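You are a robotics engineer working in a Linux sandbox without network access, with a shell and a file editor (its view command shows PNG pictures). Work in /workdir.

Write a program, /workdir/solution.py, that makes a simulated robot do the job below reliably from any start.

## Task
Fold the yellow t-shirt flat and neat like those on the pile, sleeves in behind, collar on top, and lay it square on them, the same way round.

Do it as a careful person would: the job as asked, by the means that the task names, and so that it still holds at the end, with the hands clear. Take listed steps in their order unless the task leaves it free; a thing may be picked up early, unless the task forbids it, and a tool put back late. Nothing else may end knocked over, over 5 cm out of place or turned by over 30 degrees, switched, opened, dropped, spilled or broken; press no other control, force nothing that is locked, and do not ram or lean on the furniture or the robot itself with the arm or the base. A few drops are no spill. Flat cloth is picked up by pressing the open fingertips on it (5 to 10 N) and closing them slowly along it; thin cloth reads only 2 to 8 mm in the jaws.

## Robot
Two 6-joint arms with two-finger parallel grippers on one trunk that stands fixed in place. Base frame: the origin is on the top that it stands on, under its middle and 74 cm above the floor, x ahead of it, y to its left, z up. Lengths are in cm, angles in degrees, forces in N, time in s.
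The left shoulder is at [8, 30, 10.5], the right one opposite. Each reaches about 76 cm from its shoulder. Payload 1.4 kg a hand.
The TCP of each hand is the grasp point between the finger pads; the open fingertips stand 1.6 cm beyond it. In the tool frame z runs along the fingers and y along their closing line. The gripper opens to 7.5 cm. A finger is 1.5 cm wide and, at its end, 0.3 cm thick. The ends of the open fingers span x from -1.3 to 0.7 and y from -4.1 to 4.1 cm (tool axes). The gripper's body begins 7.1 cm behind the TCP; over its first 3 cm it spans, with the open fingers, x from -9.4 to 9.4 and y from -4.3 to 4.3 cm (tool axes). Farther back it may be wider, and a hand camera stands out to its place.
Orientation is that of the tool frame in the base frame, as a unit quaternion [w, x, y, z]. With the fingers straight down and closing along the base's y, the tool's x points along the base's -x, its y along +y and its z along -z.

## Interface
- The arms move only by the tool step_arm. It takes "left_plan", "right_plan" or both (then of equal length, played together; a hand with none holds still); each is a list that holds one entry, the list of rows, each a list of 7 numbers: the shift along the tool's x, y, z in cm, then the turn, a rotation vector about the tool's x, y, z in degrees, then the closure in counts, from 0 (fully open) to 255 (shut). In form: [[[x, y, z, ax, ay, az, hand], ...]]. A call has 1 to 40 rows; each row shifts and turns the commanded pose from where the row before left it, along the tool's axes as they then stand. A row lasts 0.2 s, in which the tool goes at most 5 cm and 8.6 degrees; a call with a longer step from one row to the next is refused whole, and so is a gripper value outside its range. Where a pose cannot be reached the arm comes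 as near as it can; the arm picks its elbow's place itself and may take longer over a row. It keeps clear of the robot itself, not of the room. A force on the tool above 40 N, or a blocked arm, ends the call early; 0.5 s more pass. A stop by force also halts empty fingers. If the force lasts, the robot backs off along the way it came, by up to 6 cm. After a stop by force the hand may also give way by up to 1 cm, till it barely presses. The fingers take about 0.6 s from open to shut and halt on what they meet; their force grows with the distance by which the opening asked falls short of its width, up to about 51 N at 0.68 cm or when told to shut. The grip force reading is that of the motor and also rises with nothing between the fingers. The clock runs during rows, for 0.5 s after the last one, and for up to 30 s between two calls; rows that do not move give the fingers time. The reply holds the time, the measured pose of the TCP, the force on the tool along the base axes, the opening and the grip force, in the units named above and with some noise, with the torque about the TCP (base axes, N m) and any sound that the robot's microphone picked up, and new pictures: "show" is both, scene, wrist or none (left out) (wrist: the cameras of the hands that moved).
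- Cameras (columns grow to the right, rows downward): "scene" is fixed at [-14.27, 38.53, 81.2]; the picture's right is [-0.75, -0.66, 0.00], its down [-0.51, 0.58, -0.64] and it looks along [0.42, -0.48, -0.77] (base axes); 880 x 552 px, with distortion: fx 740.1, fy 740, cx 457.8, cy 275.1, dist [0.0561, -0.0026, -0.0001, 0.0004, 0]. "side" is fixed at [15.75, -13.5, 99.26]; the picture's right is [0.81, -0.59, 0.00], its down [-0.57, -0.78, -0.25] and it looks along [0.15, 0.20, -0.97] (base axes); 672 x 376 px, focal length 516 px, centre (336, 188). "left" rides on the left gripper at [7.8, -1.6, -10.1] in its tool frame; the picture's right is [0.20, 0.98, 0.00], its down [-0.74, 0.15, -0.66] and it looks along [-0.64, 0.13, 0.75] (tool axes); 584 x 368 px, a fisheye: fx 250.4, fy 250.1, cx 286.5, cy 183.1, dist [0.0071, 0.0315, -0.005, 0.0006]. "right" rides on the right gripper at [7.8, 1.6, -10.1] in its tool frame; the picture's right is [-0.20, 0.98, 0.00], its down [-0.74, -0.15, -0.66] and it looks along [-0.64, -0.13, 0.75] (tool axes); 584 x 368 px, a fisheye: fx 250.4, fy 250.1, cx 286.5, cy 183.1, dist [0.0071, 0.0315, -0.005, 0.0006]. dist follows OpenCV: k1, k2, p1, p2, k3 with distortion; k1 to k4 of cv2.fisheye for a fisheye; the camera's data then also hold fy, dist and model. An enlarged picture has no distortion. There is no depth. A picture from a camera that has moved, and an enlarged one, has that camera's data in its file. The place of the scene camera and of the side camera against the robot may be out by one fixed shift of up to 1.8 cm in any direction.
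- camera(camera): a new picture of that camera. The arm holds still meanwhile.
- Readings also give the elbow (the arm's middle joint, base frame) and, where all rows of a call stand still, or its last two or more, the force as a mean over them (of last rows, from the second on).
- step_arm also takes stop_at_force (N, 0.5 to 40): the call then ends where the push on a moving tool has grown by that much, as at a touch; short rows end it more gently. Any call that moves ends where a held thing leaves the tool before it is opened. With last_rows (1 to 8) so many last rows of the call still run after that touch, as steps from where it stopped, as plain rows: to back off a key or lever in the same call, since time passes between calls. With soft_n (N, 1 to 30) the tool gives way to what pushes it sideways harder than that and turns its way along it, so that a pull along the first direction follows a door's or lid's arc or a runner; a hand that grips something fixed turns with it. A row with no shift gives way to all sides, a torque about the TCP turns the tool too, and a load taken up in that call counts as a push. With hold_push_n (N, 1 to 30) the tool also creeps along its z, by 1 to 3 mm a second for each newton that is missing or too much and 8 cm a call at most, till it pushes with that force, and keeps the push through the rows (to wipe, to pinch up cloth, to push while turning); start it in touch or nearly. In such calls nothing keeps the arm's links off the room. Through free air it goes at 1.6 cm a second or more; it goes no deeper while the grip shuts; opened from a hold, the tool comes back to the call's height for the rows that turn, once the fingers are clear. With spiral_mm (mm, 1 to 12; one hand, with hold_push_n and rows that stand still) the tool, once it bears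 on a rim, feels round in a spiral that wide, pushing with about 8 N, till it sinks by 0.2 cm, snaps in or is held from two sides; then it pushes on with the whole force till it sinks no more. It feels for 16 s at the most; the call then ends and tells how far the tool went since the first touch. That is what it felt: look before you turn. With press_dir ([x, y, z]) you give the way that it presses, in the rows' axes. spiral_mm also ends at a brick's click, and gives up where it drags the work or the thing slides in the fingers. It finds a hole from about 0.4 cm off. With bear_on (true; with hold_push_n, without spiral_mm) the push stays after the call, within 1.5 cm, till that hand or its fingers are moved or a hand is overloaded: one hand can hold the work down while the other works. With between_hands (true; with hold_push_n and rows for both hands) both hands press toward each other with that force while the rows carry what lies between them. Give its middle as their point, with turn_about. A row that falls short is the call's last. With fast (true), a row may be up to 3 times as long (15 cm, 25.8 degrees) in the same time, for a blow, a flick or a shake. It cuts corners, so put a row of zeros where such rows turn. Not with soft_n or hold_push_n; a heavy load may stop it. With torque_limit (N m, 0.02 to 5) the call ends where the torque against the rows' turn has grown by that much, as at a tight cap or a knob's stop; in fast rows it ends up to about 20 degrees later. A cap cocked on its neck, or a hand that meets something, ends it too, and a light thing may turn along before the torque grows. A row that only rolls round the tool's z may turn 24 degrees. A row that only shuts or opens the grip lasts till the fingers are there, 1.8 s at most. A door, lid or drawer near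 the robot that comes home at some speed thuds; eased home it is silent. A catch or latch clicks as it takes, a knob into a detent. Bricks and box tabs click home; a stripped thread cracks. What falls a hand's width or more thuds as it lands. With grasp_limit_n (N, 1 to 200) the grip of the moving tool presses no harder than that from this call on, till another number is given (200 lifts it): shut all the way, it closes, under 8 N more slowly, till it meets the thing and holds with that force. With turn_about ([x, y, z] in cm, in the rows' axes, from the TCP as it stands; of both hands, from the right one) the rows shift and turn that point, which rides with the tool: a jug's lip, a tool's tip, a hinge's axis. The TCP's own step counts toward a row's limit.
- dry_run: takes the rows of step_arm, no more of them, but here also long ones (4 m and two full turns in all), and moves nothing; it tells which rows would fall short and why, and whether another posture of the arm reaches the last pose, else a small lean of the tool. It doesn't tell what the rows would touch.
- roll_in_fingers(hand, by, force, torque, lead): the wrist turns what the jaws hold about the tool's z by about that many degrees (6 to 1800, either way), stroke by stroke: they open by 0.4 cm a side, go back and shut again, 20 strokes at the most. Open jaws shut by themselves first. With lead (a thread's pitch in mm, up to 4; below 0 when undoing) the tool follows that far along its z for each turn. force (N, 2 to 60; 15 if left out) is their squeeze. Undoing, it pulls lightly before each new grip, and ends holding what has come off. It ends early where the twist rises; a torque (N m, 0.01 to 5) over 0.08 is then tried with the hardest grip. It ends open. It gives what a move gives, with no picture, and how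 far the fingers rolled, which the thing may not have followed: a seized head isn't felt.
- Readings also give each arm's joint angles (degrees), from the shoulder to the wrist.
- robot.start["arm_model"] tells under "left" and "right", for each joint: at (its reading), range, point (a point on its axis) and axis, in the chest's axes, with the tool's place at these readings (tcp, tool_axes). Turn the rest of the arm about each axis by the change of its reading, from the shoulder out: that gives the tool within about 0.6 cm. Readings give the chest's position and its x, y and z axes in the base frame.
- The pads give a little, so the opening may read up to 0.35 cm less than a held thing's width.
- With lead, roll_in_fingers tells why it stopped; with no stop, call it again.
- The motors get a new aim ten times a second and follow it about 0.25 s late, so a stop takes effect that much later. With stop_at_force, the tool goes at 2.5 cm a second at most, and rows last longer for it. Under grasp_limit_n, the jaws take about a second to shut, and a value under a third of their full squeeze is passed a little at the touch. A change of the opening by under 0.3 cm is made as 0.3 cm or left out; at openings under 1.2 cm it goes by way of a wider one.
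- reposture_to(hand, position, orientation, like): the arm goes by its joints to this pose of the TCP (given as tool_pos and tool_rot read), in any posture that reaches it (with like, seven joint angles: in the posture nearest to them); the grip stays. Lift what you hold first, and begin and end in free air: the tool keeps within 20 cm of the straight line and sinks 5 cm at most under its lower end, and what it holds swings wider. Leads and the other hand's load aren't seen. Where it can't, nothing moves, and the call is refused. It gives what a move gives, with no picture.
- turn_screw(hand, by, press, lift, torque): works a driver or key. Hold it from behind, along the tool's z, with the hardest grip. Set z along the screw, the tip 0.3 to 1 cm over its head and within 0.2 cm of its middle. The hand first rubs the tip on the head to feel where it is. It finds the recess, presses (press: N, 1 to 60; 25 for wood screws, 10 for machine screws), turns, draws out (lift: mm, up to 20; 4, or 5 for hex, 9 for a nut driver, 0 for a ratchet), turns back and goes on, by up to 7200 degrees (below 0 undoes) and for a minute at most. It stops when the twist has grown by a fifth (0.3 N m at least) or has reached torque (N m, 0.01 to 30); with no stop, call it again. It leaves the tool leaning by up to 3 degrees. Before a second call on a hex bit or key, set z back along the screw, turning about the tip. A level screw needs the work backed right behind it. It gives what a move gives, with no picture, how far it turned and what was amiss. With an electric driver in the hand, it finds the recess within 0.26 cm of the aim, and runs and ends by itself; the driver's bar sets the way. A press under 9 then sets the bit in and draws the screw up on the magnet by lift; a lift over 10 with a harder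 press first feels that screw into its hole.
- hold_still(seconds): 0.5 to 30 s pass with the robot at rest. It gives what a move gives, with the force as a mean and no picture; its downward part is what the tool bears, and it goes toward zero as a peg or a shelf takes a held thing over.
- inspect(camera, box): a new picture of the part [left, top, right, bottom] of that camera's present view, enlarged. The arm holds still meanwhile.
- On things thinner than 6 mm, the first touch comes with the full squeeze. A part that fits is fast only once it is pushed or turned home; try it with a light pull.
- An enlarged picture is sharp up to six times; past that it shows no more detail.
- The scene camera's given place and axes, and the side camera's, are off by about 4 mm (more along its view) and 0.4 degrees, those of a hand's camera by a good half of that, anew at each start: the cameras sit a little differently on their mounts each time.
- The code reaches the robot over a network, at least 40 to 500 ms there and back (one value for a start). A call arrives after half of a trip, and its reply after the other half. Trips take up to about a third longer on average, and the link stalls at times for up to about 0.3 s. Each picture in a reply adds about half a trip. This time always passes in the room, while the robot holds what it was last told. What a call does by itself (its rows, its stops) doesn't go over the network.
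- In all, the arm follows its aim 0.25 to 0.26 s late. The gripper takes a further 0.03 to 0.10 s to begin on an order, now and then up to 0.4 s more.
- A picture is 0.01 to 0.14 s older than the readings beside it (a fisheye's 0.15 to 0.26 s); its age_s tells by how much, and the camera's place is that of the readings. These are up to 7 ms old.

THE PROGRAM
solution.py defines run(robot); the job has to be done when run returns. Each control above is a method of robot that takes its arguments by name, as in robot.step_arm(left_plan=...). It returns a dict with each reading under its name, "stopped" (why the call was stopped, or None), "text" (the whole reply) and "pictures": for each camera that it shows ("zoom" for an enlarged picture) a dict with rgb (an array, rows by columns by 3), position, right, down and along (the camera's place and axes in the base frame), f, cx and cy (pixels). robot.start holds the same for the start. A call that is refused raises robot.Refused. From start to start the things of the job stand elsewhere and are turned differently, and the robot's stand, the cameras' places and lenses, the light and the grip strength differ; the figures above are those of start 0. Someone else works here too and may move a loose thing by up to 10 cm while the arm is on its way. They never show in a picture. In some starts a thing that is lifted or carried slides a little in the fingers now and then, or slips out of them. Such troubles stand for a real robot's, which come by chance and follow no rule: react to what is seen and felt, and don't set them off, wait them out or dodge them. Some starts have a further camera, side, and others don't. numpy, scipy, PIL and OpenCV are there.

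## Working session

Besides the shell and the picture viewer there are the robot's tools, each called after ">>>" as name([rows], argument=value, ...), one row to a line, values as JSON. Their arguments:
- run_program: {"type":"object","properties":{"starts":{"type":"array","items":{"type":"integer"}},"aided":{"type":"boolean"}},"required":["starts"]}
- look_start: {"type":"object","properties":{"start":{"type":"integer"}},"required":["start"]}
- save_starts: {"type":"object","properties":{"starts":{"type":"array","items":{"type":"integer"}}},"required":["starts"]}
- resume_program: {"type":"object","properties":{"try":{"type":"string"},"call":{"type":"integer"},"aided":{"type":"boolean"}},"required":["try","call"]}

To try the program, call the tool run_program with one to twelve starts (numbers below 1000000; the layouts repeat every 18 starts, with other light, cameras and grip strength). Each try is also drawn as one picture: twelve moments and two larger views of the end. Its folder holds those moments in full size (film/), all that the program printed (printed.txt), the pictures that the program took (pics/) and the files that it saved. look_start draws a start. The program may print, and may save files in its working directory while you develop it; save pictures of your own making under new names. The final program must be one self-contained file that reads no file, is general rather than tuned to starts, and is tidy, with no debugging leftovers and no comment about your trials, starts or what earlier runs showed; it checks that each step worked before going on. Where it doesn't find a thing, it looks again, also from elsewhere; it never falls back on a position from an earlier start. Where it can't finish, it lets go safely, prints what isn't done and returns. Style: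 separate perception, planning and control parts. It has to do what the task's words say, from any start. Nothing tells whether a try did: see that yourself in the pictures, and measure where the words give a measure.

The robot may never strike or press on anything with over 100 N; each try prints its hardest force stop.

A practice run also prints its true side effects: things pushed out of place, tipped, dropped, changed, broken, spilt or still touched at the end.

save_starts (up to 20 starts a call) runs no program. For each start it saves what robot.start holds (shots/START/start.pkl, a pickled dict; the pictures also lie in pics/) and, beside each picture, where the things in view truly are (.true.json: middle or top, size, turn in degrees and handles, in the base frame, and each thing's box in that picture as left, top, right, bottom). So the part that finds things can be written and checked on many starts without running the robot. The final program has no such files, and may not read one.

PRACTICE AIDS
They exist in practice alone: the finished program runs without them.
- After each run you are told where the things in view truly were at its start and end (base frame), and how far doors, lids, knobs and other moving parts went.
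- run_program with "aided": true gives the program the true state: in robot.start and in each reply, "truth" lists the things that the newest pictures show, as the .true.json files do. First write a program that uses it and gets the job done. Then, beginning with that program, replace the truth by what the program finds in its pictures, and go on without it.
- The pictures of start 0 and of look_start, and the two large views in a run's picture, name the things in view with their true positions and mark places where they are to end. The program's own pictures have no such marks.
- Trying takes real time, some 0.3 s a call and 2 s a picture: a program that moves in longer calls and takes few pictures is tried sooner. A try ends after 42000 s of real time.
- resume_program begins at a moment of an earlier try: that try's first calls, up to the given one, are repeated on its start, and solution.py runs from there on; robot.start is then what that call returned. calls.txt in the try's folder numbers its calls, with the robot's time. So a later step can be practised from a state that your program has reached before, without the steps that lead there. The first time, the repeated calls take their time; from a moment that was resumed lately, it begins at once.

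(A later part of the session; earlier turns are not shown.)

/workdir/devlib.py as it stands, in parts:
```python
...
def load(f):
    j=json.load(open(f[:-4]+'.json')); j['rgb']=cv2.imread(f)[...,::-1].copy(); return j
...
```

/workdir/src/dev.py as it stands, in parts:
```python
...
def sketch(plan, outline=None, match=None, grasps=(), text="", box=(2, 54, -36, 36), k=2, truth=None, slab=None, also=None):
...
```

View /workdir/tmp/a.jpg

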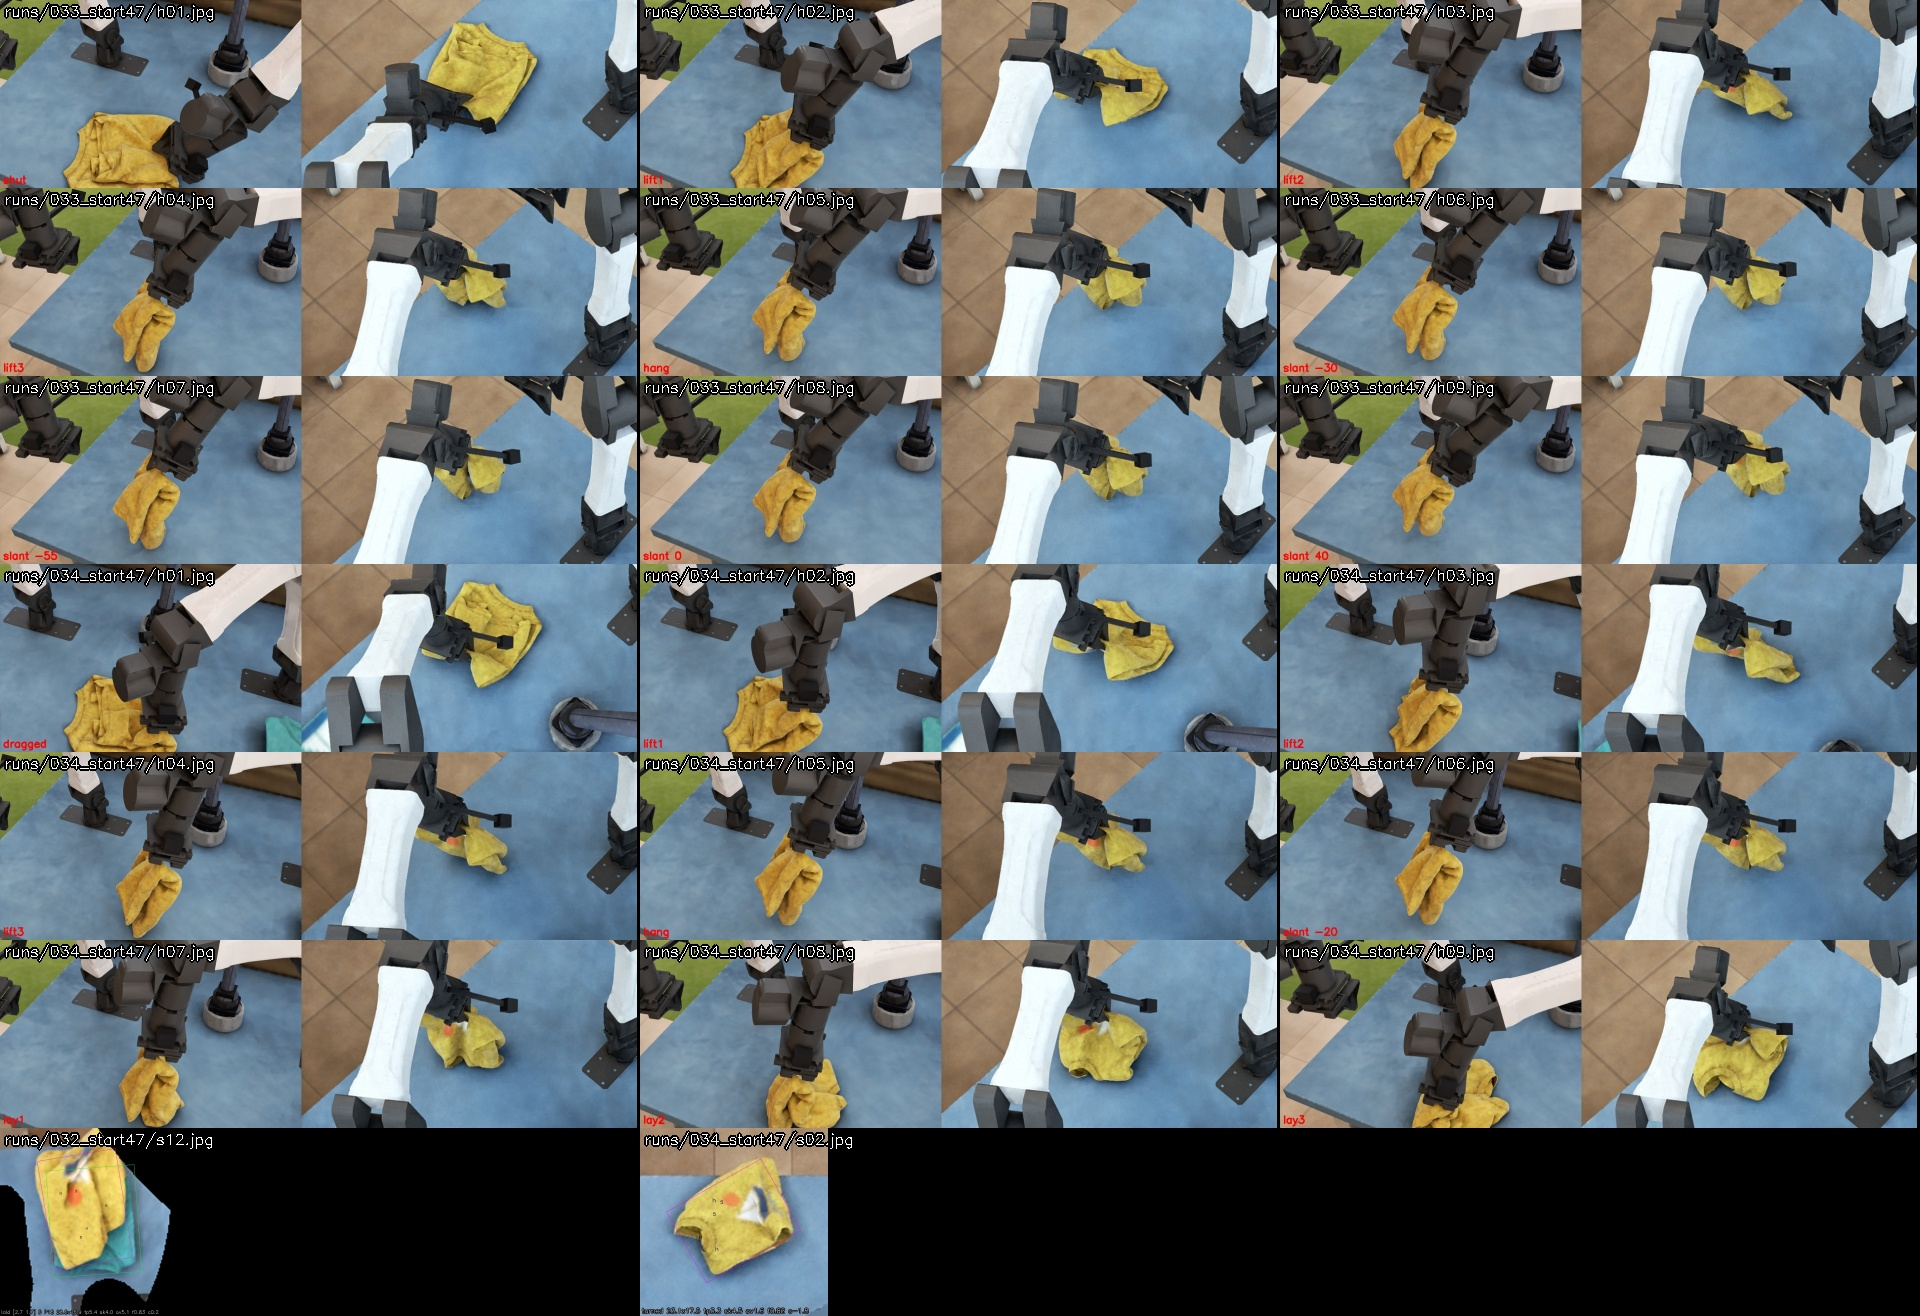

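```bash
cd /workdir && cat tmp/z2.py; grep "==" runs/032_start47/log.txt | cut -c1-120; python - <<'E'
exec(open('devlib.py').read())
ims=[]
for n in (1,2,4,5,9):
    d=np.load(f'runs/032_start47/s{n:02d}.npz')
    class P: rgb=d['rgb']
    ims.append(sketch(P,box=(4,50,-32,28),k=2.6,truth=dict(own_corners=d['truth'][:4].tolist(),neck=d['truth'][4].tolist())))
ims.append(ims[0]*0)
cv2.imwrite('tmp/a.jpg',np.vstack([np.hstack(ims[:3]),np.hstack(ims[3:])]))
E
```

```text
exec(open('devlib.py').read())
def crop(f,box,k=5):
    z=np.load(f); i0,i1=[int((v-GRID_ORIGIN[0])/CELL) for v in box[:2]]; j0,j1=[int((v-GRID_ORIGIN[1])/CELL) for v in box[2:]]
    return cv2.resize(z['rgb'][i0:i1,j0:j1][::-1,::-1,::-1].copy(),None,fx=k,fy=k,interpolation=cv2.INTER_CUBIC)
if __name__=='__main__':
    ims=[crop('runs/032_start47/s04.npz',(8,38,-26,24)),crop('runs/032_start47/s09.npz',(16,46,-36,14))]
    L=sorted(glob.glob('runs/035_start47/pics/*left.png')); ims+=[cv2.imread(L[3]),cv2.imread(L[-1])]
    cv2.imwrite('tmp/a.jpg',mont(ims,2,950))
== s01 first []
== s02 first []
== s03 track [2.4 0.8] -0.3 for [2.2 0.2] []
== s04 strip []
== s05 strip []
== s06 track [-1.7  0.9] -3.9 for [-0.7  2.1] []
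== s07 pile 46 0.57 [-0.4  0.3] 3.0 []
== s08 pile 23 0.31 [0.7 0.9] 1.9 []
== s09 packet []
== s10 track [-0.  0.] -0.2 for [0. 0.] []
== s11 laid [4.5 2. ] 5 P11 []
== s12 laid [2.7 1.7] 5 P15 []
```

View /workdir/tmp/a.jpg

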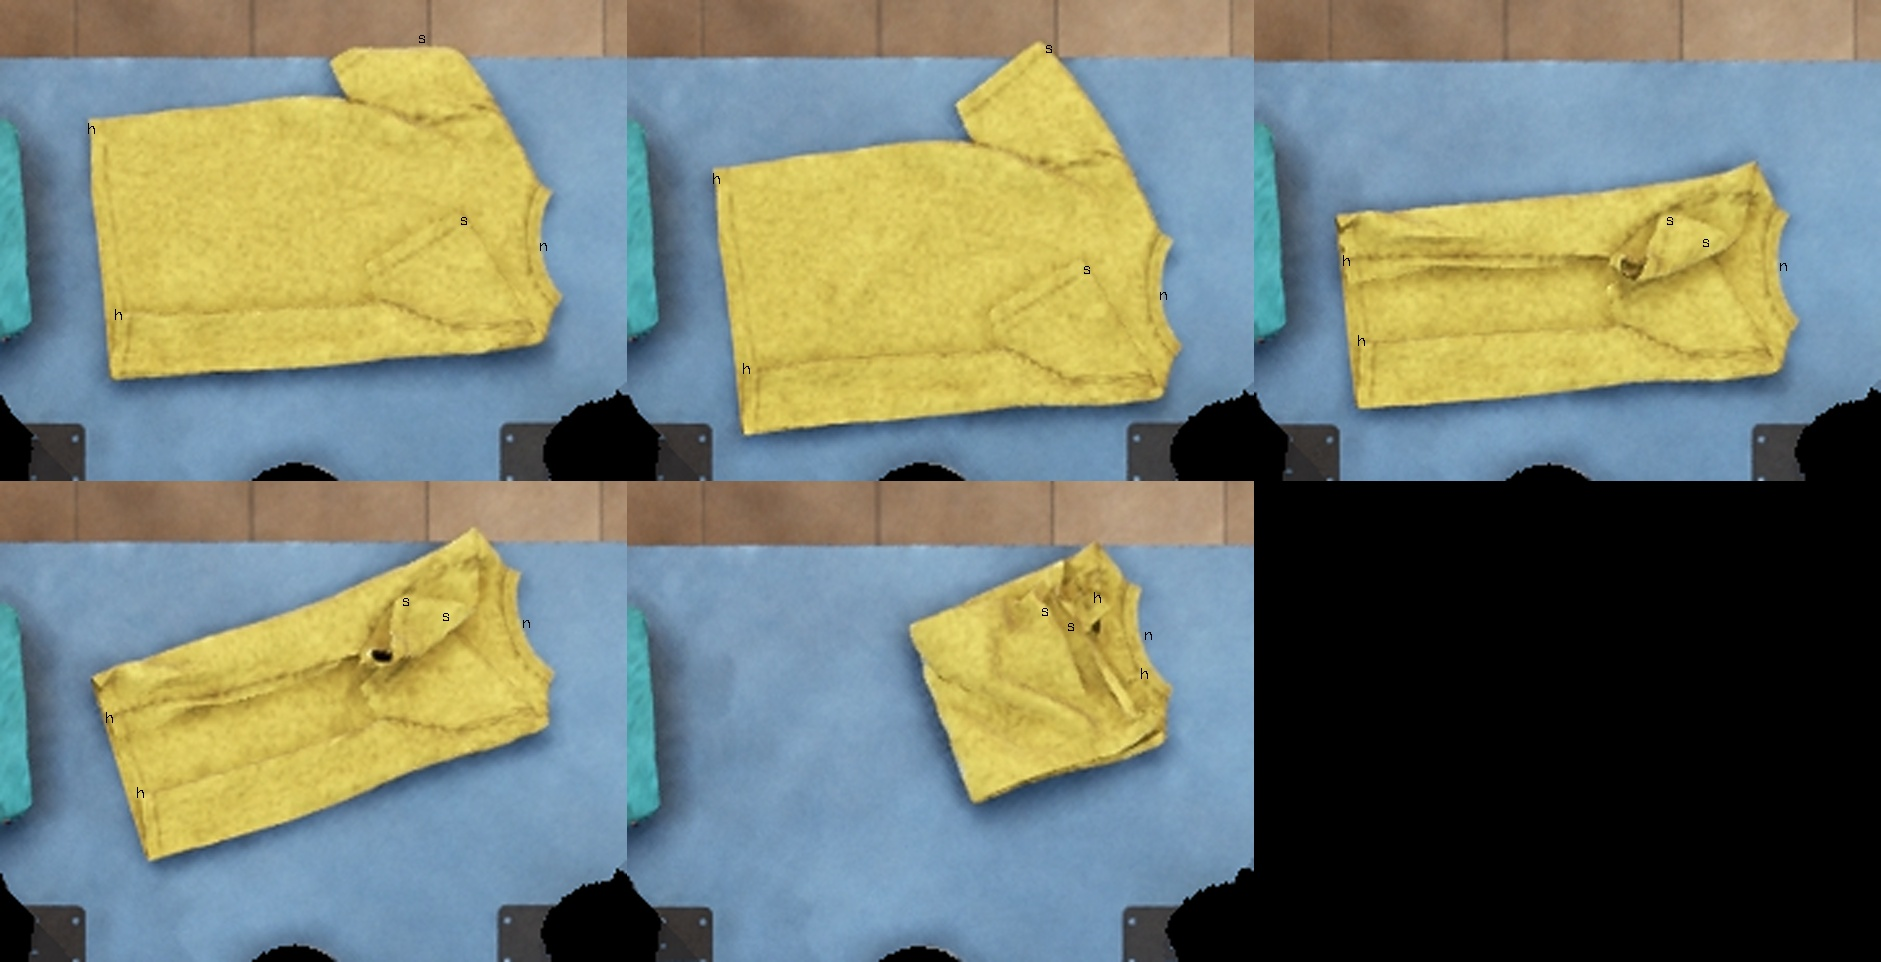

